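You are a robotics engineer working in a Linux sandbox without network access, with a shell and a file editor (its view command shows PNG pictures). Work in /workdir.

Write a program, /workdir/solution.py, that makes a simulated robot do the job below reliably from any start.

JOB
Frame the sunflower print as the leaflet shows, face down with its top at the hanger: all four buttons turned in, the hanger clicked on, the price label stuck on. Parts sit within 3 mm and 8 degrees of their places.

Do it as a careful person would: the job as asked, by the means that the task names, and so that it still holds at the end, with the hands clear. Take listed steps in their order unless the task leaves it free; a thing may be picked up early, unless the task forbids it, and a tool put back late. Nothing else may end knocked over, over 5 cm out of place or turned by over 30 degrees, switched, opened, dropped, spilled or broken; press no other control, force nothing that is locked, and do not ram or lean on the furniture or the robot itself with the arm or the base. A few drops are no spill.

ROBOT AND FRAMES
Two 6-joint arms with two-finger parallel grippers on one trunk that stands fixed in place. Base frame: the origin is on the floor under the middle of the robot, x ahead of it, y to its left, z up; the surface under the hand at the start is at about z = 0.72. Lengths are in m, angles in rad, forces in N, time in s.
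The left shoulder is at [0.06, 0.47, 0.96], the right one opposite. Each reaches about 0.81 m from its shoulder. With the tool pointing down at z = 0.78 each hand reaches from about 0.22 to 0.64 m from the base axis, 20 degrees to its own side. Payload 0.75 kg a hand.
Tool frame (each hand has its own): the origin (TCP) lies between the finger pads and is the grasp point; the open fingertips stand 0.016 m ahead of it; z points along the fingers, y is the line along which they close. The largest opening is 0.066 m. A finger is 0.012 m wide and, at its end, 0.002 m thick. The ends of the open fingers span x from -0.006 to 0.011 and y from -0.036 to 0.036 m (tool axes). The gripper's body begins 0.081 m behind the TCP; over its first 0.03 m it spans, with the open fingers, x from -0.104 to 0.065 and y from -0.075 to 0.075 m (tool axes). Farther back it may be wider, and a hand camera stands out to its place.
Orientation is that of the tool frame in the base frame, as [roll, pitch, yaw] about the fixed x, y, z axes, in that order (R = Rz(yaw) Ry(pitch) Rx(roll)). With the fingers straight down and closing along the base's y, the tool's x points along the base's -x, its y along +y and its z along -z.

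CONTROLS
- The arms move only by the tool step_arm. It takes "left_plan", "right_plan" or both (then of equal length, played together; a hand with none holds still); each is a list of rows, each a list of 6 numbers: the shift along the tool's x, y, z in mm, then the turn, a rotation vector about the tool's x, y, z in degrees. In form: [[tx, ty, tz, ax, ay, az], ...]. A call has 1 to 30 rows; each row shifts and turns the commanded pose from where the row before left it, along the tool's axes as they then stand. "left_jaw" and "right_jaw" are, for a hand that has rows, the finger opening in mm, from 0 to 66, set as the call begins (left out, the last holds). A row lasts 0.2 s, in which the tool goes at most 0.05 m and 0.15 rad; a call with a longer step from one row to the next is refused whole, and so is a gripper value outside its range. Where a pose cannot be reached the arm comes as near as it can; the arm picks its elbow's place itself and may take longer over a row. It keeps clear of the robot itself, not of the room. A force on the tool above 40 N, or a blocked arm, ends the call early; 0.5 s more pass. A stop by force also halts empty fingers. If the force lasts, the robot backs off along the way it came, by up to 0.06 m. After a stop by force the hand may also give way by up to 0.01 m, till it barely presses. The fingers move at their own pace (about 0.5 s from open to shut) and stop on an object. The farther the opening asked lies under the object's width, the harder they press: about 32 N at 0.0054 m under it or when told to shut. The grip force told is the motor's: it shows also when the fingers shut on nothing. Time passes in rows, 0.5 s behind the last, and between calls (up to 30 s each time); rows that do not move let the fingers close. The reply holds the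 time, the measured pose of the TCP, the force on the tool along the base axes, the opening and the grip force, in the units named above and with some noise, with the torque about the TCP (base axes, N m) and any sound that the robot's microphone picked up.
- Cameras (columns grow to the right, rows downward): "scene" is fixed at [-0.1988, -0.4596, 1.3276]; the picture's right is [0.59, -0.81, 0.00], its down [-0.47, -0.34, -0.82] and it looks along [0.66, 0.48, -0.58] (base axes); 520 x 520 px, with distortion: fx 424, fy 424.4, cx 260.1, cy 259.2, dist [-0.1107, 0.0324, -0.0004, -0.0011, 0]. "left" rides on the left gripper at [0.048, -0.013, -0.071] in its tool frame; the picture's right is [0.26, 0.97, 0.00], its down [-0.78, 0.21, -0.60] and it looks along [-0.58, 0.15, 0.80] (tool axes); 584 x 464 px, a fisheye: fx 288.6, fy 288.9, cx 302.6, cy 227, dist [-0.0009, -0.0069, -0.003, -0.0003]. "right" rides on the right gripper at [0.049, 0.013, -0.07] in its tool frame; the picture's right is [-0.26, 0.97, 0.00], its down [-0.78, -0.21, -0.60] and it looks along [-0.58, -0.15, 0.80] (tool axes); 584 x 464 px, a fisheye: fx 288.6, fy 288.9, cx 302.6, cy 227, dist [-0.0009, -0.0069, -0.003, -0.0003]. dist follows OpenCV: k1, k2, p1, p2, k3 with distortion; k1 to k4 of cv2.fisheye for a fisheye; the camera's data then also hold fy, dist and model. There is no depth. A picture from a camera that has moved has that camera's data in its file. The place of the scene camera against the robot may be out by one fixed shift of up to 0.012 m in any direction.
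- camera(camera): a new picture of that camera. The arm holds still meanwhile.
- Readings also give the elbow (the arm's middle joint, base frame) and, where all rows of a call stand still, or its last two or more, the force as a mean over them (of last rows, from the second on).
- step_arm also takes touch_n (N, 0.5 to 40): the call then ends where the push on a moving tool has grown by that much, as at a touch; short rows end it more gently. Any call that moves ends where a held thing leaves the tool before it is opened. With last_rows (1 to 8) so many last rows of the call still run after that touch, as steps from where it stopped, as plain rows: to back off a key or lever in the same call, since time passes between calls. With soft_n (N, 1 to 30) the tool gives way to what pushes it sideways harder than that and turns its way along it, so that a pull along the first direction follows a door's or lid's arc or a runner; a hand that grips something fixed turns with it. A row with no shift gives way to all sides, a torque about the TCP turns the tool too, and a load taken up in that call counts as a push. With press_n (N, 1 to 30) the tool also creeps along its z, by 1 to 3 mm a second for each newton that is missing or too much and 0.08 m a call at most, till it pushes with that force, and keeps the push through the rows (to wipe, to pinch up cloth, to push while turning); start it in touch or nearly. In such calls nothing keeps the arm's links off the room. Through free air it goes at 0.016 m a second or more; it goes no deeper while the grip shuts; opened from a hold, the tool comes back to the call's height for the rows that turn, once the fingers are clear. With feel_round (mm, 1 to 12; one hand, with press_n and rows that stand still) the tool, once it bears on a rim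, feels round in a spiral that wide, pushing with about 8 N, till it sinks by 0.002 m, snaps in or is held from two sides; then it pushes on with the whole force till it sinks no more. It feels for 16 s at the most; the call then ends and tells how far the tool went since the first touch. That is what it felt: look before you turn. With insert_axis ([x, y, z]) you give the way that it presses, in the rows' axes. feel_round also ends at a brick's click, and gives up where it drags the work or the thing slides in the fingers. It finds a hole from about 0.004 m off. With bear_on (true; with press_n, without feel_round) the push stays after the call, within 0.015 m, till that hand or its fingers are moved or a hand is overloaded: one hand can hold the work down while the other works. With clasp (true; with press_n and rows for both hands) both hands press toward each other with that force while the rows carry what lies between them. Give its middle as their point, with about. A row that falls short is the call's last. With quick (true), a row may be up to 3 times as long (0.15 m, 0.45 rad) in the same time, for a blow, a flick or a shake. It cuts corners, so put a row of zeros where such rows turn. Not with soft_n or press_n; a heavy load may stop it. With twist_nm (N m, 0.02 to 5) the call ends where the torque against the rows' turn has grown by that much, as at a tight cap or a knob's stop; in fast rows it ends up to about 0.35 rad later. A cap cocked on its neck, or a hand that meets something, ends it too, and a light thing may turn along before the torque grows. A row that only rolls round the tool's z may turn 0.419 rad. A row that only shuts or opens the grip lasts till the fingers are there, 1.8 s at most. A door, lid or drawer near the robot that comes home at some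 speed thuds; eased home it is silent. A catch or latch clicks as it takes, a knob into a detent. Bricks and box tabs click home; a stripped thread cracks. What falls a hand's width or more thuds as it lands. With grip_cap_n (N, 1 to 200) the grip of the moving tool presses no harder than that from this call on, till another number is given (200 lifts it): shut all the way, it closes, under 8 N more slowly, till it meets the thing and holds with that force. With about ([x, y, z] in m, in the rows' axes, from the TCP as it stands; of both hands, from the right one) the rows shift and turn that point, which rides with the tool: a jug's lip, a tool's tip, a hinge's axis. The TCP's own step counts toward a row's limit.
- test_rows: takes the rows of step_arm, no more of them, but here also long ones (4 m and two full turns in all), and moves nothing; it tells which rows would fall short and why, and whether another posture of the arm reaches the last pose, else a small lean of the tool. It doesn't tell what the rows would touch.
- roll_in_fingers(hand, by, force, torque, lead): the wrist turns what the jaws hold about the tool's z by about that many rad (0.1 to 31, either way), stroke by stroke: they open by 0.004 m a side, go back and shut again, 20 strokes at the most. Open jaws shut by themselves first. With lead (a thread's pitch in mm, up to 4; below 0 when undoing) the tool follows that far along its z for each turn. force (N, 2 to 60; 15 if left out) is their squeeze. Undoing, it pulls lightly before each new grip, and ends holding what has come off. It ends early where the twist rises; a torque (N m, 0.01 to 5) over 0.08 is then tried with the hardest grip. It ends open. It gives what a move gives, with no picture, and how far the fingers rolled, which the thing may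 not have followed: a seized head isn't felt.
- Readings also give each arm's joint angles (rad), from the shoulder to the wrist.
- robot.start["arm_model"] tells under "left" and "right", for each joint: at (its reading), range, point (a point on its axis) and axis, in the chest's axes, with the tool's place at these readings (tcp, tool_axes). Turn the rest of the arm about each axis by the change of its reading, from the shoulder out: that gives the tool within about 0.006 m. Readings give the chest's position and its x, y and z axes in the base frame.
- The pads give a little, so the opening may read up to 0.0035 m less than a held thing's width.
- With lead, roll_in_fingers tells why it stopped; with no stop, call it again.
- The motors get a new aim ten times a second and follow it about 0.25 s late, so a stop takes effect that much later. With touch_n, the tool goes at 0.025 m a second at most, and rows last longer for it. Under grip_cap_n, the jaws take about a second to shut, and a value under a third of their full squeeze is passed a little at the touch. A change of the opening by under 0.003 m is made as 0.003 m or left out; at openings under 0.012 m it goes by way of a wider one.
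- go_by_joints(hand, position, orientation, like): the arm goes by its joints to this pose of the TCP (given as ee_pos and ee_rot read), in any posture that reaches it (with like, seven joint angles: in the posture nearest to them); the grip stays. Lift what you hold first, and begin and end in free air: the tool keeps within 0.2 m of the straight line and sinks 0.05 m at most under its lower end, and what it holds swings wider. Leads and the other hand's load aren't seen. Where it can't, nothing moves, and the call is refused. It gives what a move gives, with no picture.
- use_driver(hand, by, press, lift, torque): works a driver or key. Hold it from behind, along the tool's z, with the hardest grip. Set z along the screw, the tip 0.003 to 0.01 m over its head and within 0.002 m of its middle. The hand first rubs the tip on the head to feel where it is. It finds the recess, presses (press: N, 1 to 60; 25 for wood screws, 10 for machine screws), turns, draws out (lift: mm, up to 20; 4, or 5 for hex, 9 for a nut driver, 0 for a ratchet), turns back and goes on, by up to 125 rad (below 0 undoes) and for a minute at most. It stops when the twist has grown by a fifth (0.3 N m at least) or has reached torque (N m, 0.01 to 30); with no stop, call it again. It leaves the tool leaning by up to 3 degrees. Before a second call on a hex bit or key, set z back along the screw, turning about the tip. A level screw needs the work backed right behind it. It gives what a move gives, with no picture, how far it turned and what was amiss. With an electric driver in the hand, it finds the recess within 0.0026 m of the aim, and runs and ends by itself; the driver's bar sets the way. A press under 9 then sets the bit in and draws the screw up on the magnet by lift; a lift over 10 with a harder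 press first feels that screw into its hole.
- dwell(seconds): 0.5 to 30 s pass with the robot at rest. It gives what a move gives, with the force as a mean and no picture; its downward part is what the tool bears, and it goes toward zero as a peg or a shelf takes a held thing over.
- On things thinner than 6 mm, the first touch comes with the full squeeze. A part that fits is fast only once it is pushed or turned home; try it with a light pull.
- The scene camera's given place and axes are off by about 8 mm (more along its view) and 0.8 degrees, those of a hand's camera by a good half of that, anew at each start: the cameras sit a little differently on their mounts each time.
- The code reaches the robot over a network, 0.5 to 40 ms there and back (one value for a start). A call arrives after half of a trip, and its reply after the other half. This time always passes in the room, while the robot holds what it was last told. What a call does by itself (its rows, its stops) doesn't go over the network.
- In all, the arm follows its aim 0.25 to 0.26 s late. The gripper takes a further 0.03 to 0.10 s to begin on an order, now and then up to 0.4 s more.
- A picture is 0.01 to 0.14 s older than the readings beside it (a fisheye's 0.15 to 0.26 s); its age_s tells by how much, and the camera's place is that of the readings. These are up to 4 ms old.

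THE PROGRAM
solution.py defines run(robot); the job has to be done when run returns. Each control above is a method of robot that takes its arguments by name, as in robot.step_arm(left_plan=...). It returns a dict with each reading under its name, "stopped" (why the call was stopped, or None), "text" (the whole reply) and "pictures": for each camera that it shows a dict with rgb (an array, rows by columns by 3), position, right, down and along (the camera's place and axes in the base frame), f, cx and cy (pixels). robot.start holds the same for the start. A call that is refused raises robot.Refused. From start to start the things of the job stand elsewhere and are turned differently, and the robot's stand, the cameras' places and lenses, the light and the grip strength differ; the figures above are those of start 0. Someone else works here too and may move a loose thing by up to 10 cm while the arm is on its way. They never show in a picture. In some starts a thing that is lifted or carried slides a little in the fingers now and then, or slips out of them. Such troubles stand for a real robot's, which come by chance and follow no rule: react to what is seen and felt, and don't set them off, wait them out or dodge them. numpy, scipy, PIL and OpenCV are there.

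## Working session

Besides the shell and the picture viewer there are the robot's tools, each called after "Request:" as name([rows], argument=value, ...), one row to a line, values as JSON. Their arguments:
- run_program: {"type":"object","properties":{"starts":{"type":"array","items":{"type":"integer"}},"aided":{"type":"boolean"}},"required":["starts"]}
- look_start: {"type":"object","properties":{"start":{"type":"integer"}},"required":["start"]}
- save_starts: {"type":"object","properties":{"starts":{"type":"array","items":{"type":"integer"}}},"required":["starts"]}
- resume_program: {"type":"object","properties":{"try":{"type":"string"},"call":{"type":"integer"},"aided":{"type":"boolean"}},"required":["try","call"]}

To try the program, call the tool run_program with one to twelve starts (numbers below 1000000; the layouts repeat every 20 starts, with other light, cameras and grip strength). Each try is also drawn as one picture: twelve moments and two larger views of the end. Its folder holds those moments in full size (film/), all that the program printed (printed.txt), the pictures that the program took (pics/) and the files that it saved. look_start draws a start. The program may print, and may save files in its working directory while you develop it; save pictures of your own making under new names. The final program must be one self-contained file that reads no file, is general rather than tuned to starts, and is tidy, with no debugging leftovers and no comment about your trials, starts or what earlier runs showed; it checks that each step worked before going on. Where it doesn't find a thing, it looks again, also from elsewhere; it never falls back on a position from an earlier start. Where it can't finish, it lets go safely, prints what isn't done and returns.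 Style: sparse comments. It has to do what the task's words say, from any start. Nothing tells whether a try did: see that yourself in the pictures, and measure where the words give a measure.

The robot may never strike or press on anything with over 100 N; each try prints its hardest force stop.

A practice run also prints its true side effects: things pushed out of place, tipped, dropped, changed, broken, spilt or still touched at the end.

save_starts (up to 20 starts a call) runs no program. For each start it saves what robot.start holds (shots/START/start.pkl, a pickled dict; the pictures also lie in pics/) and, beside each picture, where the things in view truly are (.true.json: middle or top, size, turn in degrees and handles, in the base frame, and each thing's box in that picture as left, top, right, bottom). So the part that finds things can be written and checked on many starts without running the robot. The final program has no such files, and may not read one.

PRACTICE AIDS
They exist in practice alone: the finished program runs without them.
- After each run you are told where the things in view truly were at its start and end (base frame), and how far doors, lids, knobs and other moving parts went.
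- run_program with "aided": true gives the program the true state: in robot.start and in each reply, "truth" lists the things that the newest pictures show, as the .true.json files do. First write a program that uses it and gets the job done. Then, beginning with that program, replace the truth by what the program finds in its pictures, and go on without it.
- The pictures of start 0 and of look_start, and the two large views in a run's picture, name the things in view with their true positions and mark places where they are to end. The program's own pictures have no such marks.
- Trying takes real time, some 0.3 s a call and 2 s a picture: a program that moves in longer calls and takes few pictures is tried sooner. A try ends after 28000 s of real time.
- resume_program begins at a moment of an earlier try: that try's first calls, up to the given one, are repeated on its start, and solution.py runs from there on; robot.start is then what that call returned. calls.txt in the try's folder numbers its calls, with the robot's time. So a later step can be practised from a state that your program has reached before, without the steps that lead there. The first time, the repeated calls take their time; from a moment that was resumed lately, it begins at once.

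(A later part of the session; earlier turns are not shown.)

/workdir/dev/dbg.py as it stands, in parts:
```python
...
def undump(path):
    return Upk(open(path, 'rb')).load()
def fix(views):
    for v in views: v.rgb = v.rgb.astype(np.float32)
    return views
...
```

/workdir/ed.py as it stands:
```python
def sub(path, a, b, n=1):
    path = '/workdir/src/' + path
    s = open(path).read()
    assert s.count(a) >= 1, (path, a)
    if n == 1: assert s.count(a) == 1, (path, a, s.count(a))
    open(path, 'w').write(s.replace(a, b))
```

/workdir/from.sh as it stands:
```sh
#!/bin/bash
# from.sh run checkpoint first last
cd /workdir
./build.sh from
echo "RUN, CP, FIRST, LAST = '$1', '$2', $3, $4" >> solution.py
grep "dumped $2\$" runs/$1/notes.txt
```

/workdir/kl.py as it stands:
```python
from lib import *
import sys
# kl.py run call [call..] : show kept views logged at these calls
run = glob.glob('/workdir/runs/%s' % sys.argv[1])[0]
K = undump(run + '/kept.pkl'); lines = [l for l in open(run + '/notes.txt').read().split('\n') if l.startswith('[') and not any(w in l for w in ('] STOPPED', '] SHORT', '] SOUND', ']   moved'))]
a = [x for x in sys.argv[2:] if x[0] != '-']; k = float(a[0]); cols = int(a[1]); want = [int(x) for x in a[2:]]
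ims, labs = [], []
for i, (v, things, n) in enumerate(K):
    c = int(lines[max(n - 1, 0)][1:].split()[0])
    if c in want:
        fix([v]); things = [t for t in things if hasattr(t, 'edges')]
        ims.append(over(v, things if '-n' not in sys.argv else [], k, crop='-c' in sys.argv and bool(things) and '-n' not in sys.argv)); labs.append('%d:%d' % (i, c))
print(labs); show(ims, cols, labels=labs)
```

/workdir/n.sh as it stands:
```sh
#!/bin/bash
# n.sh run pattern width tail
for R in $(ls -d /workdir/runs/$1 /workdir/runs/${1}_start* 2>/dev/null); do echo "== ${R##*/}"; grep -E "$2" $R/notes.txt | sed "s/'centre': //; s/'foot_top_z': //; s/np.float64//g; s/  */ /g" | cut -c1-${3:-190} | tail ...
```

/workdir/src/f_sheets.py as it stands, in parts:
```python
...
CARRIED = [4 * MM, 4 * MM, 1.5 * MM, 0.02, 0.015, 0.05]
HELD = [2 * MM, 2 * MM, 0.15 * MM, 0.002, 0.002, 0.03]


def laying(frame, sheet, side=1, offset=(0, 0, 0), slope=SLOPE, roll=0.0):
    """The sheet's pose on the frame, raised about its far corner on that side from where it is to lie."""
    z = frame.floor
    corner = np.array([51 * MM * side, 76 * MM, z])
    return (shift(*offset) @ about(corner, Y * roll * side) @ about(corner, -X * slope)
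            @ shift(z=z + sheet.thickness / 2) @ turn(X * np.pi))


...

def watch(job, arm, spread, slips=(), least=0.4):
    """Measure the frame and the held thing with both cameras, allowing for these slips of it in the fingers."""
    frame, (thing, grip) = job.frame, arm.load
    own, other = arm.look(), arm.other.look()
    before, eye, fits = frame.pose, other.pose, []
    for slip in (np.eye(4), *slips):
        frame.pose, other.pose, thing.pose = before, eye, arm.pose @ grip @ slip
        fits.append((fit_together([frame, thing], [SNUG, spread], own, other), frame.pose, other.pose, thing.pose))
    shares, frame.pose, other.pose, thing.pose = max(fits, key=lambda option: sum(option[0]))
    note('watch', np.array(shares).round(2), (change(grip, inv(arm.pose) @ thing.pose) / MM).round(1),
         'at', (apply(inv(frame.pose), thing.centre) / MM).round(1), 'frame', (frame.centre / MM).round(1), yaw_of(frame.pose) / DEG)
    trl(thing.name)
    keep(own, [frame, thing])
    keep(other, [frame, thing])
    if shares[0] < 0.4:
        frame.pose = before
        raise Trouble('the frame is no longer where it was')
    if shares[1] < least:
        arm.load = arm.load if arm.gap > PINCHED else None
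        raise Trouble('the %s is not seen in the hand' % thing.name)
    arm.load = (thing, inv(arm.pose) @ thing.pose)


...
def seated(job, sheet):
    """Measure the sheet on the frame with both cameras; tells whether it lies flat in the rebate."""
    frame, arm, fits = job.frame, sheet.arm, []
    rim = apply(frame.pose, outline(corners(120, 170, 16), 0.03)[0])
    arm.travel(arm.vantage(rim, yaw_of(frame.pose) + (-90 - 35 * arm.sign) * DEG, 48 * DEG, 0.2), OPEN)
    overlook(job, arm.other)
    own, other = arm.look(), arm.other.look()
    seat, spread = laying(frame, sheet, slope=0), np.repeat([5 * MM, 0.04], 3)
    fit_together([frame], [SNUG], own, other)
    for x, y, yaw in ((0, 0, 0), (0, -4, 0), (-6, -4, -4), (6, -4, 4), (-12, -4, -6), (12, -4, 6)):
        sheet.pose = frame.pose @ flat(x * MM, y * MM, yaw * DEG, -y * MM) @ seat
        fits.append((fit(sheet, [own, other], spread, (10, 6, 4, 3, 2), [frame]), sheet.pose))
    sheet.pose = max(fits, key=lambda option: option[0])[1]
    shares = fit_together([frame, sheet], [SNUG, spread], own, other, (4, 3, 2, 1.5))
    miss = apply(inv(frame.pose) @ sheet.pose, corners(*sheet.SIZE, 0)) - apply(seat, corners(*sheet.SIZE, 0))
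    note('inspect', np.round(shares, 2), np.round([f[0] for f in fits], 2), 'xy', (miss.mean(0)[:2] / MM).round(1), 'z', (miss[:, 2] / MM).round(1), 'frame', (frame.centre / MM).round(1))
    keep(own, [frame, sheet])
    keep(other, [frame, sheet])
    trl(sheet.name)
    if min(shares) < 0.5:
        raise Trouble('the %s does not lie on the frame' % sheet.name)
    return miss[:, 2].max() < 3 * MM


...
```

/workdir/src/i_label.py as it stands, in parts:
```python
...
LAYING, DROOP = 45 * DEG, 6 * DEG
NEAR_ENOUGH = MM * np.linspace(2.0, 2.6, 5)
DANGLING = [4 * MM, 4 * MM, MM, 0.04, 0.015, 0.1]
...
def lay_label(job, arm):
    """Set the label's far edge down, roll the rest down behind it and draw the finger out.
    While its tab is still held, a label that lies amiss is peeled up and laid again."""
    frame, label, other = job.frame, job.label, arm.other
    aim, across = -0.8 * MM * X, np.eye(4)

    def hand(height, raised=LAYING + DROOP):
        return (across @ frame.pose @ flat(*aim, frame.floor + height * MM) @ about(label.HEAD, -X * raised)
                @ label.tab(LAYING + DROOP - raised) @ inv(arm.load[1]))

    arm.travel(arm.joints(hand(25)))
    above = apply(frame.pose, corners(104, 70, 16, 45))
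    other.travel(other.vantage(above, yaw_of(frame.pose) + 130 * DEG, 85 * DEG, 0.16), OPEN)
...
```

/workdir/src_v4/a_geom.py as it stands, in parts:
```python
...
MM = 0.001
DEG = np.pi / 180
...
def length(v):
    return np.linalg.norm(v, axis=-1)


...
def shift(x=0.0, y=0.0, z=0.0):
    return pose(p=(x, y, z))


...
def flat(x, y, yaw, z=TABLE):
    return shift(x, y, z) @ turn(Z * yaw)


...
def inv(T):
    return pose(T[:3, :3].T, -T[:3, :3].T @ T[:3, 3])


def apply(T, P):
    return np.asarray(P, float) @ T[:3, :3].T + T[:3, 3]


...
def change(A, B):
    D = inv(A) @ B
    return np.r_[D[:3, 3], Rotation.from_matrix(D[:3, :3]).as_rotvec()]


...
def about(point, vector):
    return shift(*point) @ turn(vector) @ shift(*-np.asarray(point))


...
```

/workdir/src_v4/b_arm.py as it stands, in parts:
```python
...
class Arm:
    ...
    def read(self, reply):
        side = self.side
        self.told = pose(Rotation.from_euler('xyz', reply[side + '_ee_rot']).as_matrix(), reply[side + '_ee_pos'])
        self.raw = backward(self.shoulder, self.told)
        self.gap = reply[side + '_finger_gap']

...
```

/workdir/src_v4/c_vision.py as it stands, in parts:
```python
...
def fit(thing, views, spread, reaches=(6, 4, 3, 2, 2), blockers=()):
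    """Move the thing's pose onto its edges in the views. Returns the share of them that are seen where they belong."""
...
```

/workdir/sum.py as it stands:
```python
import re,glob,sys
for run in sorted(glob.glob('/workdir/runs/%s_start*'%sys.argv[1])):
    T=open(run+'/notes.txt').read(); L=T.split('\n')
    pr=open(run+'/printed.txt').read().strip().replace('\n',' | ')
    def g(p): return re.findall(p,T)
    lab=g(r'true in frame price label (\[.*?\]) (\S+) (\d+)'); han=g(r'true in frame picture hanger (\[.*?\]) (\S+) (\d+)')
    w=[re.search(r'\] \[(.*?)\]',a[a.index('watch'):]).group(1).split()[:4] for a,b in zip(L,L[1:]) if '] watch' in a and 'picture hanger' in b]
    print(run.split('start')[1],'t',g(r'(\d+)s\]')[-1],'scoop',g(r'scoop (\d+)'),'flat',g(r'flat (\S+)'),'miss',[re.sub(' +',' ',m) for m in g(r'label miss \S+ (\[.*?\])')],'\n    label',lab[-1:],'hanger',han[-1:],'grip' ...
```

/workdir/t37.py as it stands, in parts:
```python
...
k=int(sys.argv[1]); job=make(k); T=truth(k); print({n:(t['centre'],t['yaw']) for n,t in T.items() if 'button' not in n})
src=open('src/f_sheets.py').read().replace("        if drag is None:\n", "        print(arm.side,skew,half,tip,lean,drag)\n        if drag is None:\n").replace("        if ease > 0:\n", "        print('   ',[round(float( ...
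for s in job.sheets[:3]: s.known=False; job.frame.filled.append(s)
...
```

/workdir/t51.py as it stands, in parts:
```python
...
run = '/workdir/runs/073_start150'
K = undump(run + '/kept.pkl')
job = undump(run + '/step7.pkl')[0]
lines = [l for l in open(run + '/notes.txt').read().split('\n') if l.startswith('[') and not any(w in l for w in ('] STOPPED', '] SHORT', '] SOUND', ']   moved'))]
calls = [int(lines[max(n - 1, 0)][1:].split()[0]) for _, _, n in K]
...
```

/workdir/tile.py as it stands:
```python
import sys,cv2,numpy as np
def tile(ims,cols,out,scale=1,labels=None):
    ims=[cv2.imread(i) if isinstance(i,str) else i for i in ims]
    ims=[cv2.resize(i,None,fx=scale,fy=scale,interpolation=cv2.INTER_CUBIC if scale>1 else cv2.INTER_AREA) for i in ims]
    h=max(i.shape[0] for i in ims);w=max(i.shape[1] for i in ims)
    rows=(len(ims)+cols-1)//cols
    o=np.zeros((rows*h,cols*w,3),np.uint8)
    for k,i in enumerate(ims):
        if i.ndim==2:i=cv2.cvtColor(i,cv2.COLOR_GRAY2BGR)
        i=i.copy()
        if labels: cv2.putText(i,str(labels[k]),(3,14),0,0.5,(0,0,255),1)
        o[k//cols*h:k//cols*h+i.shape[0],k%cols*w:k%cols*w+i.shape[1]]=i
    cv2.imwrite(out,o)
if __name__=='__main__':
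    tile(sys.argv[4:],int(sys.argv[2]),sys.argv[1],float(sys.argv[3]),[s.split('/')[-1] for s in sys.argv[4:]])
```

```bash
cd /workdir && python - <<'EOF'
from ed import sub
sub('src/f_sheets.py', """HELD = [2 * MM, 2 * MM, 0.15 * MM, 0.002, 0.002, 0.03]
""", """HELD = [2 * MM, 2 * MM, 0.15 * MM, 0.002, 0.002, 0.03]
SLID = [about(60 * MM * Y, Z * angle * DEG) @ shift(y=y * MM) for angle in (0, 4, -4, 8, -8) for y in (0, -6, -12)][1:]
""")
sub('src/f_sheets.py', "def watch(job, arm, spread, slips=(), least=0.4):", "def watch(job, arm, spread, slips=SLID, least=0.4):")
sub('src/f_sheets.py', """    shares, frame.pose, other.pose, thing.pose = max(fits, key=lambda option: sum(option[0]))
""", """    shares, frame.pose, other.pose, thing.pose = max(fits, key=lambda option: sum(option[0]) + 0.06 * (option is fits[0]))
""")
EOF
for r in runs/06[2-9]* runs/07*; do grep -E "label miss|true in frame price" $r/notes.txt 2>/dev/null | sed 's/  */ /g; s/true in frame price label/T/; s/label miss/M/' | cut -d' ' -f3-9 | tr '\n' '|' | sed "s|^|${r##*/} |"; echo; done | grep M | cut -c1-330
```

```text
062_start107 T [-2. 11. 74.] 0.000 48 [0.766,|M 0.969 [ 0.9199 -1.4807] -0.399|T [ 0. 3. 25.] 0.000 2|M 1.000 [0.8277 1.9184] 0.092|T [ 0. 6. 25.] 0.000 1|M 1.000 [0.0911 0.0151] 0.044|T [ 1. 3. 25.] 0.000 2|M 1.000 [-0.0564 0.9908] -0.040|T [-1. 1. 15.] 0.000 0 [0.735,|
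062_start109 T [-2.7 16. 71. ] 0.000 48|M 1.000 [ 0.7264 -0.3916] 0.305|T [ 0.1 3. 25. ] 0.000|M 1.000 [ 1.183 -0.0063] 0.080|T [ 1. -0. 15.] 0.000 0|
062_start110 T [-2.2 15.1 72. ] 0.000 48|M 1.000 [-0.1711 -1.1129] 0.318|T [ 0.2 3. 24. ] 0.000|M 1.000 [ 0.3249 -0.3325] 0.153|T [-0. -0. 15.] 0.000 0 [0.735,|
062_start111 T [ 0. 16. 68.] 0.000 49|M 1.000 [0.8192 0.8204] 0.063|T [ 0. 4. 25.] 0.000 4|M 1.000 [1.5826 0.2532] 0.071|T [ 2. 0. 15.] 0.000 0|
062_start113 T [-1.7 15. 67. ] 1.000 49|M 1.000 [1.4272 0.4717] -0.268|T [ 1.1 4. 24. ] 0.000|M 0.755 [ 1.413 21.7601] 0.515|T [-1. 26. 33.] 1.000 27 [0.735,|M 1.000 [ -0.7527 -12.9186] -0.268|T [-1. -9. 24.] 0.000 0 [0.735,|M 1.000 [ 0.4428 -5.6393] -0.007|T [ 0. -2. 25.] 0.000 2|M 1.000 [-1.6341 -0.9062] -0.015|T [-1. 2. 26.] 
062_start115 T [ 7.7 15.1 66. ] -1.000|M 1.000 [-0.5104 -1.272 ] -0.771|T [-0. 2. 25.] -1.000 1 [0.735,|M 1.000 [ 0.4764 -0.9585] -0.492|T [ 1. -1. 15.] 0.000 0|
062_start116 T [-0.7 15. 74. ] 0.000 48|M 1.000 [ 1.9327 -0.1839] -0.017|T [ 2.1 3. 25. ] 0.000|M 1.000 [-2.0989 1.8954] -0.202|T [-0.9 5. 24. ] 0.000 0|M 0.796 [-1.5025 15.5741] 0.790|T [-2.5 28. 35. ] 0.000 31|M 1.000 [ 2.5385 -11.2883] -0.358|T [ 2.9 -7.1 25. ] 0.000|M 1.000 [ 1.525 -3.4635] 0.007|T [ 1. -0. 25.] 0.000 2|M 1.
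062_start117 T [ 0. 16. 71.] 0.000 48|M 1.000 [ 1.1688 -0.0901] 0.211|T [ 1. 4. 26.] 0.000 4|M 1.000 [1.2884 0.1388] 0.194|T [ 1. 0. 15.] 0.000 0|
062_start118 T [-2. 14. 72.] 1.000 48 [0.764,|M 1.000 [ 1.5003 -0.4389] 0.110|T [ 1. 4. 25.] 0.000 1|M 1.000 [ 1.198 -0.8064] 0.107|T [ 1. 2. 25.] 0.000 3|M 1.000 [ 2.1065 -1.1059] 0.188|T [ 2. -1. 15.] 0.000 0|
062_start119 T [-1. 13. 70.] 1.000 48 [0.762,|M 1.000 [ 0.1039 -0.5604] 0.007|T [ 0.1 3. 25. ] -1.000|M 1.000 [0.528 0.1628] -0.288|T [ 0. 0. 15.] -1.000 0|
063_start113 T [-1.7 15. 67. ] 1.000 49|M 1.000 [-0.1832 0.3516] -0.131|T [ 0.1 4. 25. ] 0.000|M 1.000 [3.1474 0.7152] -0.251|T [ 3.1 4.9 24. ] 0.000|M 1.000 [-0.6868 -0.5227] -0.008|T [-0.9 3. 25. ] 0.000 4|M 1.000 [-0.6934 -0.1863] -0.144|T [-0.9 4. 24. ] 0.000 0|M 1.000 [-0.7014 0.1391] -0.218|T [-1. 0. 15.] 0.000 0 [0.735,|
065_start121 T [-2.2 12. 67. ] 0.000 49|M 1.000 [-0.4345 0.3429] -0.275|T [ 0.9 4. 25. ] 0.000|M 1.000 [0.9678 0.076 ] -0.076|T [ 1. 0. 15.] 0.000 0|
065_start122 T [-2.3 16. 69. ] -1.000 48|M 1.000 [1.0982 1.1184] -0.204|T [-0.1 5. 25. ] 0.000 2|M 1.000 [ 1.6435 -0.097 ] -0.202|T [ 1. 0. 15.] 0.000 0|
065_start124 T [ 0. 17. 66.] 1.000 48|M 1.000 [1.8366 0.7321] 0.027|T [ 2. 4. 25.] 0.000 2|M 1.000 [2.5545 0.5169] 0.141|T [ 2. 0. 15.] 1.000 0|
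065_start125 T [-3.5 13.9 66. ] 1.000 49|M 1.000 [0.7691 0.3669] 0.051|T [ 0.9 4. 25. ] 0.000|M 1.000 [1.6789 0.5252] 0.139|T [ 1. 0. 15.] 0.000 0|
065_start128 T [ 0.3 15. 65. ] 0.000|M 1.000 [ 1.5097 -0.456 ] 0.049|T [ 1.1 4. 25. ] 0.000|M 1.000 [ 1.4629 -0.4291] -0.155|T [ 2. -0. 15.] 0.000 0|
065_start132 T [ 0.8 10. 72. ] 1.000|M 1.000 [ 2.7142 -0.665 ] 0.390|T [ 1.9 3. 25. ] 1.000|M 0.990 [ 0.7956 -0.4971] -0.258|T [ 0.9 3. 24. ] 0.000|M 1.000 [ 1.1894 -0.7047] -0.351|T [ 2. -1. 15.] -1.000 0|
065_start134 T [ 2. 17. 71.] 0.000 48|M 0.980 [0.0657 1.5283] 0.388|T [-1. 6. 27.] 0.000 8 [0.735,|M 1.000 [-0.0095 1.2922] -0.274|T [-1. 1. 15.] 0.000 0 [0.735,|
072_start120 T [ 2.7 18. 65. ] 0.000|M 0.878 [2.157 1.9491] 0.228|T [ 0.9 6. 25. ] 0.000|M 1.000 [-0.3146 1.5799] 0.018|T [-0.2 5. 24. ] 0.000 1|M 1.000 [0.3423 2.2293] 0.065|T [-1.1 2. 15. ] 0.000 0|
073_start140 T [ 1.8 14. 72. ] 0.000|M 1.000 [0.3181 1.2543] -0.412|T [-0.1 5. 25. ] 0.000 1|M 1.000 [0.482 0.8178] -0.467|T [-0. 1. 15.] 0.000 0 [0.735,|
073_start141 T [ 6. 19. 64.] -1.000 49|M 1.000 [4.5205 4.0197] -0.090|T [ 5. 8. 24.] 0.000 1|M 1.000 [-2.0024 -2.4849] -0.150|T [-2. 1. 25.] 0.000 1 [0.735,|M 1.000 [-2.2376 -3.43 ] 0.205|T [-3. 0. 25.] 0.000 1 [0.735,|M 1.000 [-1.1179 1.7814] -0.206|T [-1. 5. 25.] -1.000 0 [0.735,|M 1.000 [-0.5245 2.2272] -0.217|T [-1. 2. 15.] 
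073_start146 T [-5.3 15.9 71. ] 0.000 48|M 1.000 [ 0.2605 -1.4743] -0.158|T [-1.1 3. 25. ] 0.000 2|M 1.000 [-0.0324 -1.5664] -0.074|T [ 0. -1. 15.] 0.000 0|
073_start147 T [-1. 12. 67.] -1.000 48 [0.759,|M 1.000 [0.0773 0.3333] -0.485|T [ 0. 4. 25.] 0.000 3|M 1.000 [0.8304 1.1139] -0.504|T [ 1. 1. 15.] 0.000 0|
073_start151 T [-3.3 14.9 66. ] 1.000 48|M 1.000 [1.3169 0.1668] -0.124|T [ 1.9 4. 24. ] 0.000|M 1.000 [2.1701 0.3289] 0.155|T [ 3. 0.1 15. ] 1.000|
073_start153 T [-1.2 14. 72. ] 1.000 48|M 1.000 [0.8946 0.5172] 0.288|T [-0.1 4. 25. ] 0.000 1|M 1.000 [1.4337 0.9719] -0.102|T [ 1. 1. 15.] 0.000 0|
073_start156 T [-1. 13. 68.] 0.000 48 [0.76,|M 1.000 [0.3433 0.993 ] -0.379|T [ 0. 4. 24.] 0.000 0|M 1.000 [1.2237 0.1727] -0.406|T [ 1. 1. 15.] 0.000 0|
073_start157 T [ 1. 13. 70.] 0.000 48|M 1.000 [ 0.3287 -0.7128] -0.353|T [-1. 3. 25.] -1.000 3 [0.735,|M 1.000 [0.6604 0.2979] -0.375|T [ 0. 0. 15.] -1.000 0|
073_start159 T [ 1. 16. 66.] 0.000 48|M 1.000 [0.0445 0.8515] 0.157|T [-1. 5. 25.] 0.000 2 [0.735,|M 1.000 [0.4164 1.618 ] -0.205|T [ 0. 2. 15.] 0.000 0|Traceback (most recent call last):
  File "<stdin>", line 2, in <module>
  File "/workdir/ed.py", line 3, in sub
    s = open(path).read()
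        ~~~~^^^^^^
FileNotFoundError: [Errno 2] No such file or directory: '/workdir/src/src/f_sheets.py'
```

```bash
cd /workdir && python - <<'EOF'
from ed import sub
sub('f_sheets.py', """HELD = [2 * MM, 2 * MM, 0.15 * MM, 0.002, 0.002, 0.03]
""", """HELD = [2 * MM, 2 * MM, 0.15 * MM, 0.002, 0.002, 0.03]
SLID = [about(60 * MM * Y, Z * angle * DEG) @ shift(y=y * MM) for angle in (0, 4, -4, 8, -8) for y in (0, -6, -12)][1:]
""")
sub('f_sheets.py', "def watch(job, arm, spread, slips=(), least=0.4):", "def watch(job, arm, spread, slips=SLID, least=0.4):")
sub('f_sheets.py', """    shares, frame.pose, other.pose, thing.pose = max(fits, key=lambda option: sum(option[0]))
""", """    shares, frame.pose, other.pose, thing.pose = max(fits, key=lambda option: sum(option[0]) + 0.06 * (option is fits[0]))
""")
sub('i_label.py', "aim, across = -0.8 * MM * X, np.eye(4)", "aim, across = MM * np.array([-1.3, -0.4, 0]), np.eye(4)")
sub('i_label.py', "np.linspace(2.0, 2.6, 5)", "np.linspace(1.8, 2.6, 5)")
EOF
./from.sh 073_start150 step7 8 10; ./n.sh 073_start159 'watch|inspect|coax|TROUBLE|entered|true in frame back' 200 45
```

```text
[139 326s] dumped step7
== 073_start159
[176 404s] inspect [1. 1.] [1. 1. 1. 1. 1. 1.] xy [-0.1 0.7] z [0.5 0.4 0.9 0.9] frame [413.3 -2.7 720.3]
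[197 462s] watch [0.98 0.89] [-0.9 -0.3 0.9 -9.9 -8.2 9.4] at [-1.1 14.9 84.8] frame [411.5 -1.2 721.8] -92.086
[197 462s] true in frame backing board [ 0.5 13. 84. ] -1.000 31 [0.764, 0.845] [0.402, -0.003, 0.728] -92.000
[208 472s] watch [0.97 0.77] [-0.2 0.4 0.1 -0.3 -0.3 -2.6] at [-2.8 5.2 68.5] frame [411.7 -0.8 720.4] -91.941
[208 472s] true in frame backing board [-1.2 5. 67. ] 0.000 31 [0.742, 0.831] [0.402, -0.003, 0.728] -92.000
[214 476s] watch [0.96 0.8 ] [ 0.3 -0.7 0.1 -0.6 0.1 -4.3] at [-0.8 5.4 57. ] frame [411.5 -0.7 720.1] -91.912
[214 476s] true in frame backing board [ 0.8 5. 56. ] 0.000 30 [0.732, 0.82] [0.402, -0.003, 0.728] -92.000
[217 480s] watch [0.89 0.66] [ 0.4 -1.4 0. 0.2 -0.1 7.9] at [-1.8 11. 51. ] frame [415.8 2.8 719.7] -91.662
[217 480s] true in frame backing board [-1.3 9. 50. ] 0.000 29 [0.732, 0.809] [0.406, 0.0, 0.728] -92.000
[217 480s] entered [[-52.0, 76.8, 0.1], [50.0, 75.5, 0.1]]
[217 480s] dumped entered3
[226 501s] inspect [0.87 0.8 ] [0.8 0.8 0.8 0.8 0.8 0.38] xy [-1. 0.] z [-1.7 -1. 16.4 15.8] frame [413.5 3.9 720.1]
[226 501s] true in frame backing board [ -0.4 -11. 22. ] 0.000 6 [0.732, 0.752] [0.403, 0.001, 0.728] -93.000
[238 526s] coax [-0. -1. -0.] 75.656 True [ -7.3628 -80.5621 28.2908] [ 0. -78.604 16. ]
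[243 540s] inspect [0.87 0.71] [0.69 0.7 0.7 0.69 0.7 0.62] xy [ 1.6 -0.3] z [-1. 3.1 16.7 12.6] frame [413.6 4.5 720.2]
[243 540s] true in frame backing board [ 1.6 -11.9 22. ] 0.000 5 [0.732, 0.752] [0.403, 0.001, 0.728] -93.000
[248 560s] coax [1. 0. 0.] 52.861 False [58.0251 0.8737 16.0117] [56.679 -0. 15. ]
[254 578s] inspect [0.93 0.72] [0.71 0.71 0.72 0.71 0.72 0.55] xy [-1.5 -0.1] z [-2. 2.5 17.6 13.1] frame [413.5 4.7 720.1]
[254 578s] true in frame backing board [ -0.4 -11. 22. ] -1.000 5 [0.732, 0.752] [0.403, 0.002, 0.728] -93.000
[266 602s] coax [-0. -1. -0.] 76.160 True [ -6.8016 -81.6363 28.8713] [ 0. -78.604 16.5 ]
[271 616s] inspect [0.9 0.69] [0.65 0.65 0.64 0.66 0.52 0.56] xy [ 2.2 -0.3] z [-1.3 3. 17.1 12.8] frame [413.5 4.6 720. ]
[271 616s] true in frame backing board [ 2.6 -10.9 22. ] -1.000 5 [0.732, 0.752] [0.403, 0.002, 0.728] -93.000
[284 644s] coax [1. 0. 0.] 55.186 False [57.3481 0.7325 16.2388] [56.679 -0. 14. ]
[290 662s] inspect [0.89 0.72] [0.72 0.72 0.71 0.72 0.72 0.55] xy [-1.7 -0. ] z [-2.4 3.5 18.2 12.3] frame [413.7 5. 720.1]
[290 662s] true in frame backing board [ -1.4 -11.1 22. ] -1.000 5 [0.732, 0.752] [0.403, 0.002, 0.728] -93.000
[302 689s] coax [-1. -0. -0.] 54.599 False [-58.0847 -0.2039 18.8032] [-57.5504 0. 17.8811]
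[308 708s] inspect [0.85 0.71] [0.7 0.58 0.7 0.58 0.39 0.57] xy [-0.8 -1.4] z [-1. 12.3 17.6 4.3] frame [413.6 4.8 720. ]
[308 708s] true in frame backing board [ -0.4 -11. 22. ] 0.000 7 [0.732, 0.752] [0.403, 0.002, 0.728] -93.000
[321 735s] coax [1. 0. 0.] 50.655 False [54.8471 2.1303 16.9997] [56.679 0. 15. ]
[327 753s] inspect [0.95 0.9 ] [0.77 0.74 0.78 0.76 0.79 0.27] xy [-5.1 -3.3] z [4.5 5.7 6. 4.7] frame [414. 6.4 719.8]
[327 753s] true in frame backing board [-4.8 -4.3 18. ] 0.000 0 [0.736, 0.739] [0.404, 0.003, 0.728] -93.000
[339 780s] coax [-1. -0. -0.] 56.836 False [-57.0354 0.7043 19.1435] [-57.5504 -0. 18.8811]
[345 796s] inspect [0.89 0.91] [0.91 0.91 0.91 0.91 0.91 0.91] xy [ 0.2 -3. ] z [0.3 0.1 4.8 5. ] frame [414.5 6.3 720. ]
[345 796s] true in frame backing board [ 0.2 -4. 15. ] 0.000 2 [0.732, 0.739] [0.404, 0.003, 0.728] -93.000
[345 796s] TROUBLE seat_sheet the backing board did not sink into the frame 
[361 841s] inspect [0.87 0.92] [0.92 0.92 0.92 0.92 0.92 0.92] xy [ 0.2 -3. ] z [0.3 0.2 4.9 4.9] frame [414.4 6. 720. ]
[361 841s] true in frame backing board [ 0.2 -4. 15. ] 0.000 2 [0.732, 0.739] [0.404, 0.003, 0.728] -93.000
[369 862s] coax [-0. -1. -0.] 79.269 True [ -1.1138 -78.6608 18.3781] [ 0. -78.604 16. ]
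[374 876s] inspect [0.88 1. ] [1. 1. 1. 1. 1. 1.] xy [ 0.1 -0.3] z [ 0.4 0.4 -0.3 -0.3] frame [414.1 6.1 720. ]
[374 876s] true in frame backing board [ 0. 0. 13.] 0.000 0 [0.732, 0.735] [0.404, 0.003, 0.728] -93.000
[466 1086s] watch [0.88 0.97] [ -0.3 0.4 1.6 -68. 0.9 -0.5] at [ -0.1 -90. 49.6] frame [482.5 -6.1 719.9] -89.915
[470 1090s] watch [0.85 0.99] [ -0.2 0.4 0.1 -36.8 1.9 -2.8] at [ 0.4 -91.8 28.6] frame [482.2 -6.1 719.6] -89.932
[482 1101s] watch [0.86 0.93] [-0.2 0.1 0.7 -9.6 -7.3 1.5] at [ 1.5 -91.6 24.9] frame [482.1 -5.8 719.7] -89.913
[494 1111s] watch [0.86 0.95] [ 0. -0.3 0.1 -37.3 -4.9 2.2] at [ 0.2 -91.4 18.7] frame [482.6 -6. 720. ] -89.850
[542 1205s] watch [0.96 1. ] [-1.8 1.2 0.8 41.5 -2.8 17.7] at [ 0.6 16.9 67.8] frame [482.3 -2.8 720.3] -89.476
```

Request:
resume_program(try="073_start150", call=139, aided=true)

```text
start 150: the program ran to its end; ended at 415 s after 40 calls; force stops 0; side effects: none; picture: runs/074_start150/film.png
truly, at the start (base frame, m): picture frame middle [0.447, -0.045, 0.728], turned -76.0 degrees; glass pane middle [0.445, 0.341, 0.802], turned -117.0 degrees; window mat middle [0.486, -0.366, 0.802], turned -77.0 degrees; sunflower print middle [0.619, 0.321, 0.802], turned -86.0 degrees; backing board middle [0.618, -0.327, 0.802], turned -67.0 degrees; price label middle [0.284, -0.335, 0.795], turned -74.0 degrees; picture hanger middle [0.283, 0.167, 0.725], turned 175.0 degrees; left turn button middle [0.435, 0.014, 0.741], turned to 0.0 degrees (shut 0.0, open 90.0); top turn button middle [0.377, -0.116, 0.741], turned to 0.0 degrees (shut 0.0, open 90.0); label feeder middle [0.327, -0.323, 0.757], turned -74.0 degrees; right turn button middle [0.46, -0.105, 0.741],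 turned to 0.0 degrees (shut 0.0, open 90.0); bottom turn button middle [0.526, -0.005, 0.741], turned to 0.0 degrees (shut 0.0, open 90.0); sheet holder middle [0.484, -0.366, 0.731], turned -77.0 degrees; hanger block middle [0.34, 0.29, 0.729], turned -90.0 degrees; sheet holder middle [0.618, -0.327, 0.731], turned -67.0 degrees; sheet holder middle [0.446, 0.341, 0.731], turned -117.0 degrees
truly, at the end (base frame, m): picture frame middle [0.411, -0.008, 0.728], turned -91.0 degrees; sunflower print middle [0.411, -0.008, 0.731], turned -91.0 degrees; backing board middle [0.618, -0.327, 0.802], turned -67.0 degrees; price label middle [0.284, -0.335, 0.795], turned -74.0 degrees; picture hanger middle [0.283, 0.167, 0.725], turned 175.0 degrees; right turn button middle [0.408, -0.069, 0.741], turned to 0.0 degrees (shut 0.0, open 90.0); top turn button middle [0.325, -0.059, 0.741], turned to 0.0 degrees (shut 0.0, open 90.0); bottom turn button middle [0.497, 0.011, 0.741], turned to 0.0 degrees (shut 0.0, open 90.0); left turn button middle [0.414, 0.053, 0.741], turned to 0.0 degrees (shut 0.0, open 90.0); label feeder middle [0.327, -0.323, 0.757], turned -74.0 degrees; hanger block middle [0.34, 0.29, 0.729], turned -90.0 degrees; sheet holder middle [0.485, -0.366, 0.731], turned -76.0 degrees; sheet holder middle [0.618, -0.327, 0.731], turned -67.0 degrees; framing leaflet middle [0.795, 0.007, 0.853], turned -88.0 degrees; sheet holder middle [0.442, 0.343, 0.731], turned -116.0 degrees; sheet holder middle [0.62, 0.321, 0.731], turned -86.0 degrees
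truly, parts that move: left turn button turns from 0 (shut) to 90 (open) degrees: 0 at the start, 0 to 0 on the way, 0 at the end; top turn button turns from 0 (shut) to 90 (open) degrees: 0 at the start, 0 to 0 on the way, 0 at the end; right turn button turns from 0 (shut) to 90 (open) degrees: 0 at the start, 0 to 0 on the way, 0 at the end; bottom turn button turns from 0 (shut) to 90 (open) degrees: 0 at the start, 0 to 0 on the way, 0 at the end
```

```bash
cd /workdir && cat > t52.py <<'EOF'
from lib import *
import sys, time
run = '/workdir/runs/073_start159'
K = undump(run + '/kept.pkl')
lines = [l for l in open(run + '/notes.txt').read().split('\n') if l.startswith('[') and not any(w in l for w in ('] STOPPED', '] SHORT', '] SOUND', ']   moved'))]
calls = [int(lines[max(n - 1, 0)][1:].split()[0]) for _, _, n in K]
for c in (226, 243, 254, 308, 327, 345, 374):
    (own, things, _), (other, _, _) = [k for k, cc in zip(K, calls) if cc == c][:2]
    fix([own, other]); frame, sheet = things
    seat, spread = laying(frame, sheet, slope=0), np.repeat([5 * MM, 0.04], 3)
    out = []
    for x, y, yaw, slope in ((0, 0, 0, 0), (0, -4, 0, 2), (0, -10, 0, 2), (0, -10, 0, 6), (0, -16, 0, 6), (-6, -4, -4, 2), (6, -4, 4, 2), (-12, -4, -6, 2), (12, -4, 6, 2), (-6, -10, -4, 4), (6, -10, 4, 6)):
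        sheet.pose = frame.pose @ flat(x * MM, y * MM, yaw * DEG, 0) @ laying(frame, sheet, slope=slope * DEG)
        sh = fit(sheet, [own, other], spread, (10, 6, 4, 3, 2), [frame])
        out.append('%.2f%s' % (sh, (apply(inv(frame.pose), sheet.centre) / MM).round().astype(int).tolist()))
    print(c, ' '.join(out).replace(', ', ','))
EOF
python t52.py; python sum.py 074; ./n.sh 074 'watch|inspect|entered'
```

```text
226 0.80[-1,0,21] 0.80[-1,0,21] 0.78[-1,-10,22] 0.78[-1,-10,22] 0.78[-1,-10,22] 0.80[-1,0,21] 0.80[-1,0,21] 0.80[-1,0,21] 0.80[-1,0,21] 0.78[-1,-10,22] 0.78[-1,-10,22]
243 0.72[2,0,21] 0.72[2,0,21] 0.75[2,-11,22] 0.76[2,-11,22] 0.76[2,-11,22] 0.72[2,0,21] 0.71[2,0,21] 0.71[2,0,21] 0.72[2,0,21] 0.75[2,-11,22] 0.76[2,-11,22]
254 0.72[-1,0,21] 0.72[-1,0,21] 0.74[-2,-11,22] 0.74[-2,-11,22] 0.74[-2,-11,22] 0.71[-1,-3,21] 0.72[-1,0,21] 0.72[-1,0,21] 0.50[0,0,20] 0.74[-2,-11,22] 0.74[-2,-11,22]
308 0.71[-1,-1,21] 0.56[1,-1,18] 0.79[-1,-11,22] 0.79[-1,-11,22] 0.78[-1,-11,22] 0.71[-1,-1,21] 0.57[1,-1,19] 0.78[-1,-11,22] 0.57[1,-1,19] 0.78[-1,-11,22] 0.79[-1,-11,22]
327 0.90[-5,-3,18] 0.87[-5,-3,18] 0.88[-5,-3,18] 0.89[-5,-3,18] 0.65[-5,-20,19] 0.90[-5,-3,18] 0.90[-5,-3,18] 0.90[-5,-3,18] 0.28[14,-3,18] 0.90[-5,-3,18] 0.42[2,-7,25]
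345 0.91[0,-3,16] 0.91[0,-3,16] 0.91[0,-3,16] 0.91[0,-3,16] 0.63[0,-14,16] 0.91[0,-3,16] 0.91[0,-3,16] 0.91[0,-3,16] 0.91[0,-3,16] 0.91[0,-3,16] 0.83[0,-3,16]
374 1.00[0,0,13] 1.00[0,0,13] 1.00[0,0,13] 0.68[0,-10,13] 0.67[0,-16,13] 1.00[0,0,13] 1.00[0,0,13] 1.00[0,0,13] 1.00[0,0,13] 1.00[0,0,13] 0.25[3,-10,23]
150 t 415 scoop [] flat [] miss [] 
    label [] hanger [] grip [] gaps [] stops 0 short 0 
     
== 074_start150
[158 381s] watch [0.96 1. ] [ -6.3 -4.3 0.5 1. 3.2 -76. ] at [-6.3 17.9 83.5] frame [407.6 0.5 718.6] -89.714
[164 387s] watch [0.95 1. ] [ 0.2 0.1 0.1 -0.6 0.2 0.2] at [ 1.2 4.9 63.5] frame [407.4 0.5 718.3] -89.734
[168 390s] watch [0.93 1. ] [-0. 0. 0. -0.3 0. 2.2] at [ 0.5 4.7 54.8] frame [407.3 0.7 718. ] -89.755
[171 395s] watch [0.93 1. ] [-0.1 -0.1 0.1 -0.6 -0.1 -0.6] at [ 1.1 9.6 49.4] frame [411.5 -3.5 718.1] -90.284
[171 395s] entered [[-50.4, 74.5, 0.7], [51.6, 75.5, 1.3]]
[171 395s] dumped entered2
[179 415s] inspect [1. 1.] [1. 1. 1. 1. 1. 1.] xy [-0. 0.4] z [0.2 0.8 0.7 0.2] frame [414.4 -3.8 720. ]
```

```bash
cd /workdir && rm -f v/a.png && python kl.py 073_start159 2 2 226 -c
```

```text
['44:226', '45:226']
```

View /workdir/v/a.png

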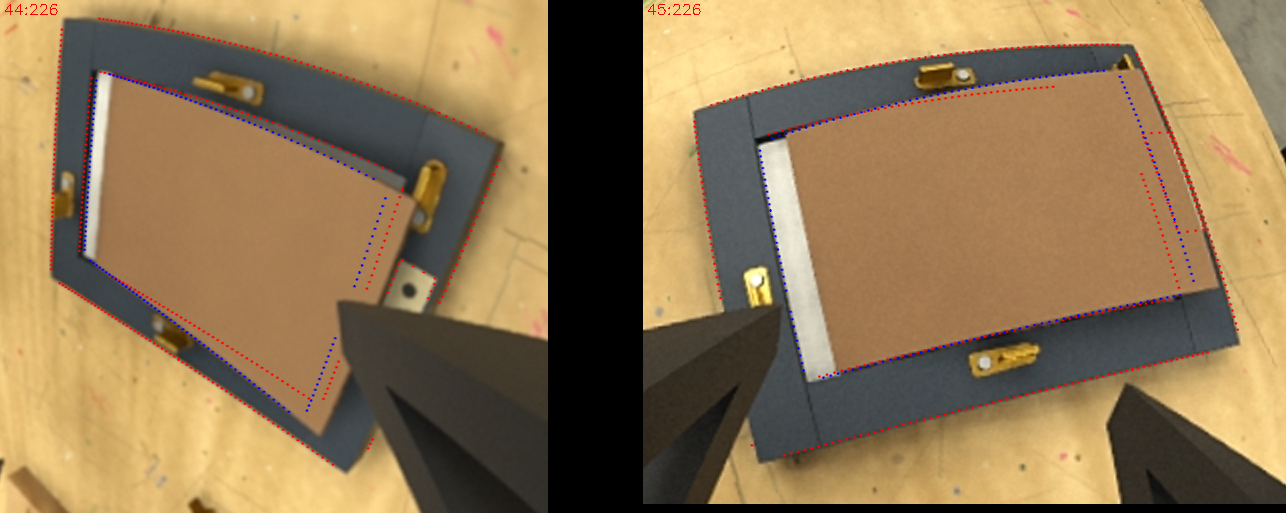

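```bash
cd /workdir && python - <<'EOF'
from ed import sub
sub('f_sheets.py', """    for x, y, yaw in ((0, 0, 0), (0, -4, 0), (-6, -4, -4), (6, -4, 4), (-12, -4, -6), (12, -4, 6)):
        sheet.pose = frame.pose @ flat(x * MM, y * MM, yaw * DEG, -y * MM) @ seat
        fits.append((fit(sheet, [own, other], spread, (10, 6, 4, 3, 2), [frame]), sheet.pose))
    sheet.pose = max(fits, key=lambda option: option[0])[1]
""", """    for x, y, yaw in ((0, 0, 0), (0, -4, 0), (0, -11, 0), (-6, -4, -4), (6, -4, 4), (-12, -4, -6), (12, -4, 6)):
        sheet.pose = frame.pose @ flat(x * MM, y * MM, yaw * DEG, -0.8 * y * MM) @ seat
        share = fit(sheet, [own, other], spread, (10, 6, 4, 3, 2), [frame])
        # The sheet beneath can pass for its far edge, so a fit that lies farther back wins a tie.
        fits.append((share - 8 * change(frame.pose, sheet.pose)[1], sheet.pose))
    sheet.pose = max(fits, key=lambda option: option[0])[1]
""")
EOF
cat > t53.py <<'EOF'
from lib import *
import sys, time
for run in sorted(glob.glob('/workdir/runs/073_start*') + glob.glob('/workdir/runs/065_start*')):
  K = undump(run + '/kept.pkl')
  lines = [l for l in open(run + '/notes.txt').read().split('\n') if l.startswith('[') and not any(w in l for w in ('] STOPPED', '] SHORT', '] SOUND', ']   moved'))]
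  idx = [i for i, (_, _, n) in enumerate(K) if 'inspect' in lines[max(n - 1, 0)]]
  for i in idx[::2]:
    (own, things, n), (other, _, _) = K[i], K[i + 1]
    fix([own, other]); frame, sheet = things
    old = apply(inv(frame.pose), sheet.centre) / MM
    seat, spread, fits = laying(frame, sheet, slope=0), np.repeat([5 * MM, 0.04], 3), []
    for x, y, yaw in ((0, 0, 0), (0, -4, 0), (0, -11, 0), (-6, -4, -4), (6, -4, 4), (-12, -4, -6), (12, -4, 6)):
        sheet.pose = frame.pose @ flat(x * MM, y * MM, yaw * DEG, -0.8 * y * MM) @ seat
        share = fit(sheet, [own, other], spread, (10, 6, 4, 3, 2), [frame])
        fits.append((share - 8 * change(frame.pose, sheet.pose)[1], apply(inv(frame.pose), sheet.centre) / MM))
    b = max(fits, key=lambda o: o[0]); rest = max([f[0] for f in fits if length(f[1] - b[1]) > 3], default=0)
    if length(b[1] - old) > 1.5 or b[0] - rest < 0.12: print(run[-12:], sheet.name, old.round(1), b[1].round(1), round(b[0], 2), round(rest, 2), lines[n][:90])
EOF
python t53.py; ./from.sh 073_start159 entered3 12 13
```

```text
065_start120 glass pane [-0.7  0.2  7.2] [-0.7  0.2  7.2] 0.94 0.9 [103 226s]   true in frame glass pane [-1. -0.  6.] 0.000 0 [0.725, 0.727] [0.409, 0.001, 
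065_start121 glass pane [0.1 0.1 7.1] [0.1 0.1 7. ] 1.0 0.98 [106 259s]   true in frame glass pane [1. 0. 6.] 0.000 0 [0.725, 0.727] [0.407, 0.002, 0.7
065_start123 glass pane [-0.2  0.4  6.9] [ 3.4 -6.2 13. ] 1.02 1.0 [87 203s]   true in frame glass pane [-0.  1.  6.] 0.000 0 [0.725, 0.727] [0.399, -0.004, 
065_start124 window mat [ 0.2 -0.2  9.9] [ 0.2 -0.2 10. ] 0.85 0.77 [139 316s]   true in frame window mat [-0.  0.  9.] -1.000 0 [0.727, 0.73] [0.408, -0.003,
065_start125 glass pane [0.6 0.4 7. ] [-4.2 -6.  13.3] 1.0 1.0 [97 220s]   true in frame glass pane [1. 1. 6.] 0.000 0 [0.725, 0.727] [0.408, -0.001, 0.7
065_start126 glass pane [ 0.4 -0.1  6.9] [ 0.4 -0.1  6.9] 0.99 0.9 [84 210s]   true in frame glass pane [1. 1. 6.] 0.000 0 [0.725, 0.727] [0.402, 0.003, 0.72
065_start128 glass pane [-0.   0.2  7.4] [-0.   0.2  7.4] 1.0 0.91 [92 208s]   true in frame glass pane [-0.  0.  6.] 0.000 0 [0.725, 0.727] [0.417, 0.002, 0
065_start128 window mat [ 0.3  0.1 10.2] [ 0.3  0.1 10.2] 0.87 0.78 [127 292s]   true in frame window mat [1. 1. 9.] 0.000 0 [0.727, 0.73] [0.419, 0.005, 0.72
065_start132 glass pane [-1.3  0.   7.3] [-1.3  0.   7.3] 0.9 0.9 [92 208s]   true in frame glass pane [0. 0. 6.] 0.000 0 [0.725, 0.727] [0.415, -0.004, 0.7
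065_start134 glass pane [-0.7  0.2  6.8] [ 3.3 -5.9 13.2] 1.02 1.0 [89 211s]   true in frame glass pane [-1.  0.  6.] 0.000 0 [0.725, 0.727] [0.404, -0.001, 
073_start140 glass pane [ 0.1 -0.2  6.9] [ 3.5 -5.9 12.6] 1.02 1.0 [93 217s]   true in frame glass pane [-0.  0.  6.] 0.000 0 [0.725, 0.727] [0.41, -0.006, 0
073_start141 glass pane [-0.7  0.2  7.1] [-0.7  0.2  7.1] 1.0 0.9 [95 229s]   true in frame glass pane [0. 1. 6.] 0.000 0 [0.725, 0.727] [0.409, -0.001, 0.7
073_start146 glass pane [0.5 0.2 7.2] [0.5 0.2 7.2] 0.98 0.95 [91 223s]   true in frame glass pane [ 1. -0.  6.] 0.000 0 [0.725, 0.727] [0.404, 0.001, 0
073_start146 window mat [0.4 0.2 9.9] [0.4 0.2 9.9] 0.86 0.8 [125 306s]   true in frame window mat [1. 0. 9.] 0.000 0 [0.727, 0.73] [0.402, 0.004, 0.72
073_start147 glass pane [-0.5  0.   6.9] [ 3.3 -5.9 13.2] 1.02 1.0 [92 221s]   true in frame glass pane [0. 1. 6.] 0.000 0 [0.725, 0.727] [0.407, 0.001, 0.72
073_start147 backing board [-0.9  0.4 15.8] [-0.9  0.3 15.8] 0.75 0.71 [259 583s]   true in frame backing board [ 0.1 -8.  16. ] 0.000 2 [0.732, 0.741] [0.415, 0
073_start150 glass pane [-0.2  0.4  6.8] [-0.5  0.3  6.8] 1.0 0.94 [92 232s]   true in frame glass pane [0. 0. 6.] 0.000 0 [0.725, 0.727] [0.405, -0.004, 0.7
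073_start151 glass pane [-0.6  0.1  7.2] [-0.6  0.1  7.2] 1.0 0.93 [92 223s]   true in frame glass pane [-1. -0.  6.] 0.000 0 [0.725, 0.727] [0.407, 0.002, 0
073_start153 window mat [0.5 0.1 9.6] [0.5 0.1 9.6] 0.86 0.81 [134 310s]   true in frame window mat [1. 0. 9.] 0.000 0 [0.727, 0.73] [0.409, -0.003, 0.7
073_start156 glass pane [-0.2  0.1  6.8] [-0.2  0.1  6.8] 1.0 0.94 [96 222s]   true in frame glass pane [0. 0. 6.] 0.000 0 [0.725, 0.727] [0.402, 0.002, 0.72
073_start157 glass pane [-0.4  0.4  6.8] [-0.4  0.4  6.8] 1.0 0.92 [95 215s]   true in frame glass pane [-1.  0.  6.] 0.000 0 [0.725, 0.727] [0.406, -0.005, 
073_start159 backing board [-1.   0.  20.6] [ -1.  -10.5  22. ] 0.87 0.8 [226 501s]   true in frame backing board [ -0.4 -11.   22. ] 0.000 6 [0.732, 0.752] [0.403
073_start159 backing board [ 1.6 -0.3 21.1] [  1.6 -11.4  22.2] 0.84 0.72 [243 540s]   true in frame backing board [  1.6 -11.9  22. ] 0.000 5 [0.732, 0.752] [0.403
073_start159 backing board [-1.5 -0.1 21. ] [ -1.5 -10.8  22.2] 0.83 0.72 [254 578s]   true in frame backing board [ -0.4 -11.   22. ] -1.000 5 [0.732, 0.752] [0.40
073_start159 backing board [ 2.2 -0.3 21.1] [  2.  -10.5  22.4] 0.81 0.69 [271 616s]   true in frame backing board [  2.6 -10.9  22. ] -1.000 5 [0.732, 0.752] [0.40
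073_start159 backing board [-1.7 -0.  21.1] [ -1.7 -10.3  23.2] 0.74 0.72 [290 662s]   true in frame backing board [ -1.4 -11.1  22. ] -1.000 5 [0.732, 0.752] [0.40
073_start159 backing board [-0.8 -1.4 21.5] [ -0.9 -10.6  22. ] 0.87 0.72 [308 708s]   true in frame backing board [ -0.4 -11.   22. ] 0.000 7 [0.732, 0.752] [0.403
[217 480s] dumped entered3
```

Request:
resume_program(try="073_start159", call=217, aided=true)

```text
start 159: the program ran to its end; ended at 720 s after 94 calls; force stops 0; side effects: none; picture: runs/075_start159/film.png
truly, at the start (base frame, m): picture frame middle [0.454, -0.065, 0.728], turned -101.0 degrees; glass pane middle [0.437, 0.348, 0.802], turned -107.0 degrees; window mat middle [0.535, -0.314, 0.802], turned -99.0 degrees; sunflower print middle [0.557, 0.366, 0.802], turned -102.0 degrees; backing board middle [0.67, -0.32, 0.802], turned -128.0 degrees; price label middle [0.264, -0.357, 0.795], turned -92.0 degrees; picture hanger middle [0.375, 0.193, 0.725], turned -47.0 degrees; label feeder middle [0.31, -0.359, 0.757], turned -92.0 degrees; right turn button middle [0.44, -0.124, 0.741], turned to 0.0 degrees (shut 0.0, open 90.0); sheet holder middle [0.533, -0.314, 0.731], turned -99.0 degrees; left turn button middle [0.468, -0.006, 0.741], turned to 0.0 degrees (shut 0.0, open 90.0); top turn button middle [0.359, -0.099, 0.741], turned to 0.0 degrees (shut 0.0, open 90.0); bottom turn button middle [0.542, -0.063, 0.741], turned to 0.0 degrees (shut 0.0, open 90.0); sheet holder middle [0.67, -0.32, 0.731], turned -128.0 degrees; hanger block middle [0.34, 0.29, 0.729], turned -90.0 degrees; sheet holder middle [0.439, 0.347, 0.731], turned -107.0 degrees
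truly, at the end (base frame, m): picture frame middle [0.406, 0.003, 0.728], turned -93.0 degrees; sunflower print middle [0.406, 0.003, 0.731], turned -94.0 degrees; backing board middle [0.406, 0.003, 0.733], turned -94.0 degrees; price label middle [0.264, -0.357, 0.795], turned -92.0 degrees; picture hanger middle [0.375, 0.193, 0.725], turned -47.0 degrees; left turn button middle [0.412, 0.064, 0.741], turned to 0.0 degrees (shut 0.0, open 90.0); bottom turn button middle [0.493, 0.018, 0.741], turned to 0.0 degrees (shut 0.0, open 90.0); top turn button middle [0.317, -0.043, 0.741], turned to 0.0 degrees (shut 0.0, open 90.0); right turn button middle [0.4, -0.057, 0.741], turned to 0.0 degrees (shut 0.0, open 90.0); hanger block middle [0.34, 0.29, 0.729], turned -90.0 degrees; sheet holder middle [0.439, 0.347, 0.731], turned -107.0 degrees; framing leaflet middle [0.761, 0.088, 0.853], turned -86.0 degrees; sheet holder middle [0.559, 0.365, 0.731], turned -102.0 degrees; label feeder middle [0.31, -0.359, 0.757], turned -92.0 degrees; sheet holder middle [0.532, -0.314, 0.731], turned -99.0 degrees
truly, parts that move: right turn button turns from 0 (shut) to 90 (open) degrees: 0 at the start, 0 to 0 on the way, 0 at the end; left turn button turns from 0 (shut) to 90 (open) degrees: 0 at the start, 0 to 0 on the way, 0 at the end; top turn button turns from 0 (shut) to 90 (open) degrees: 0 at the start, 0 to 0 on the way, 0 at the end; bottom turn button turns from 0 (shut) to 90 (open) degrees: 0 at the start, 0 to 0 on the way, 0 at the end
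```

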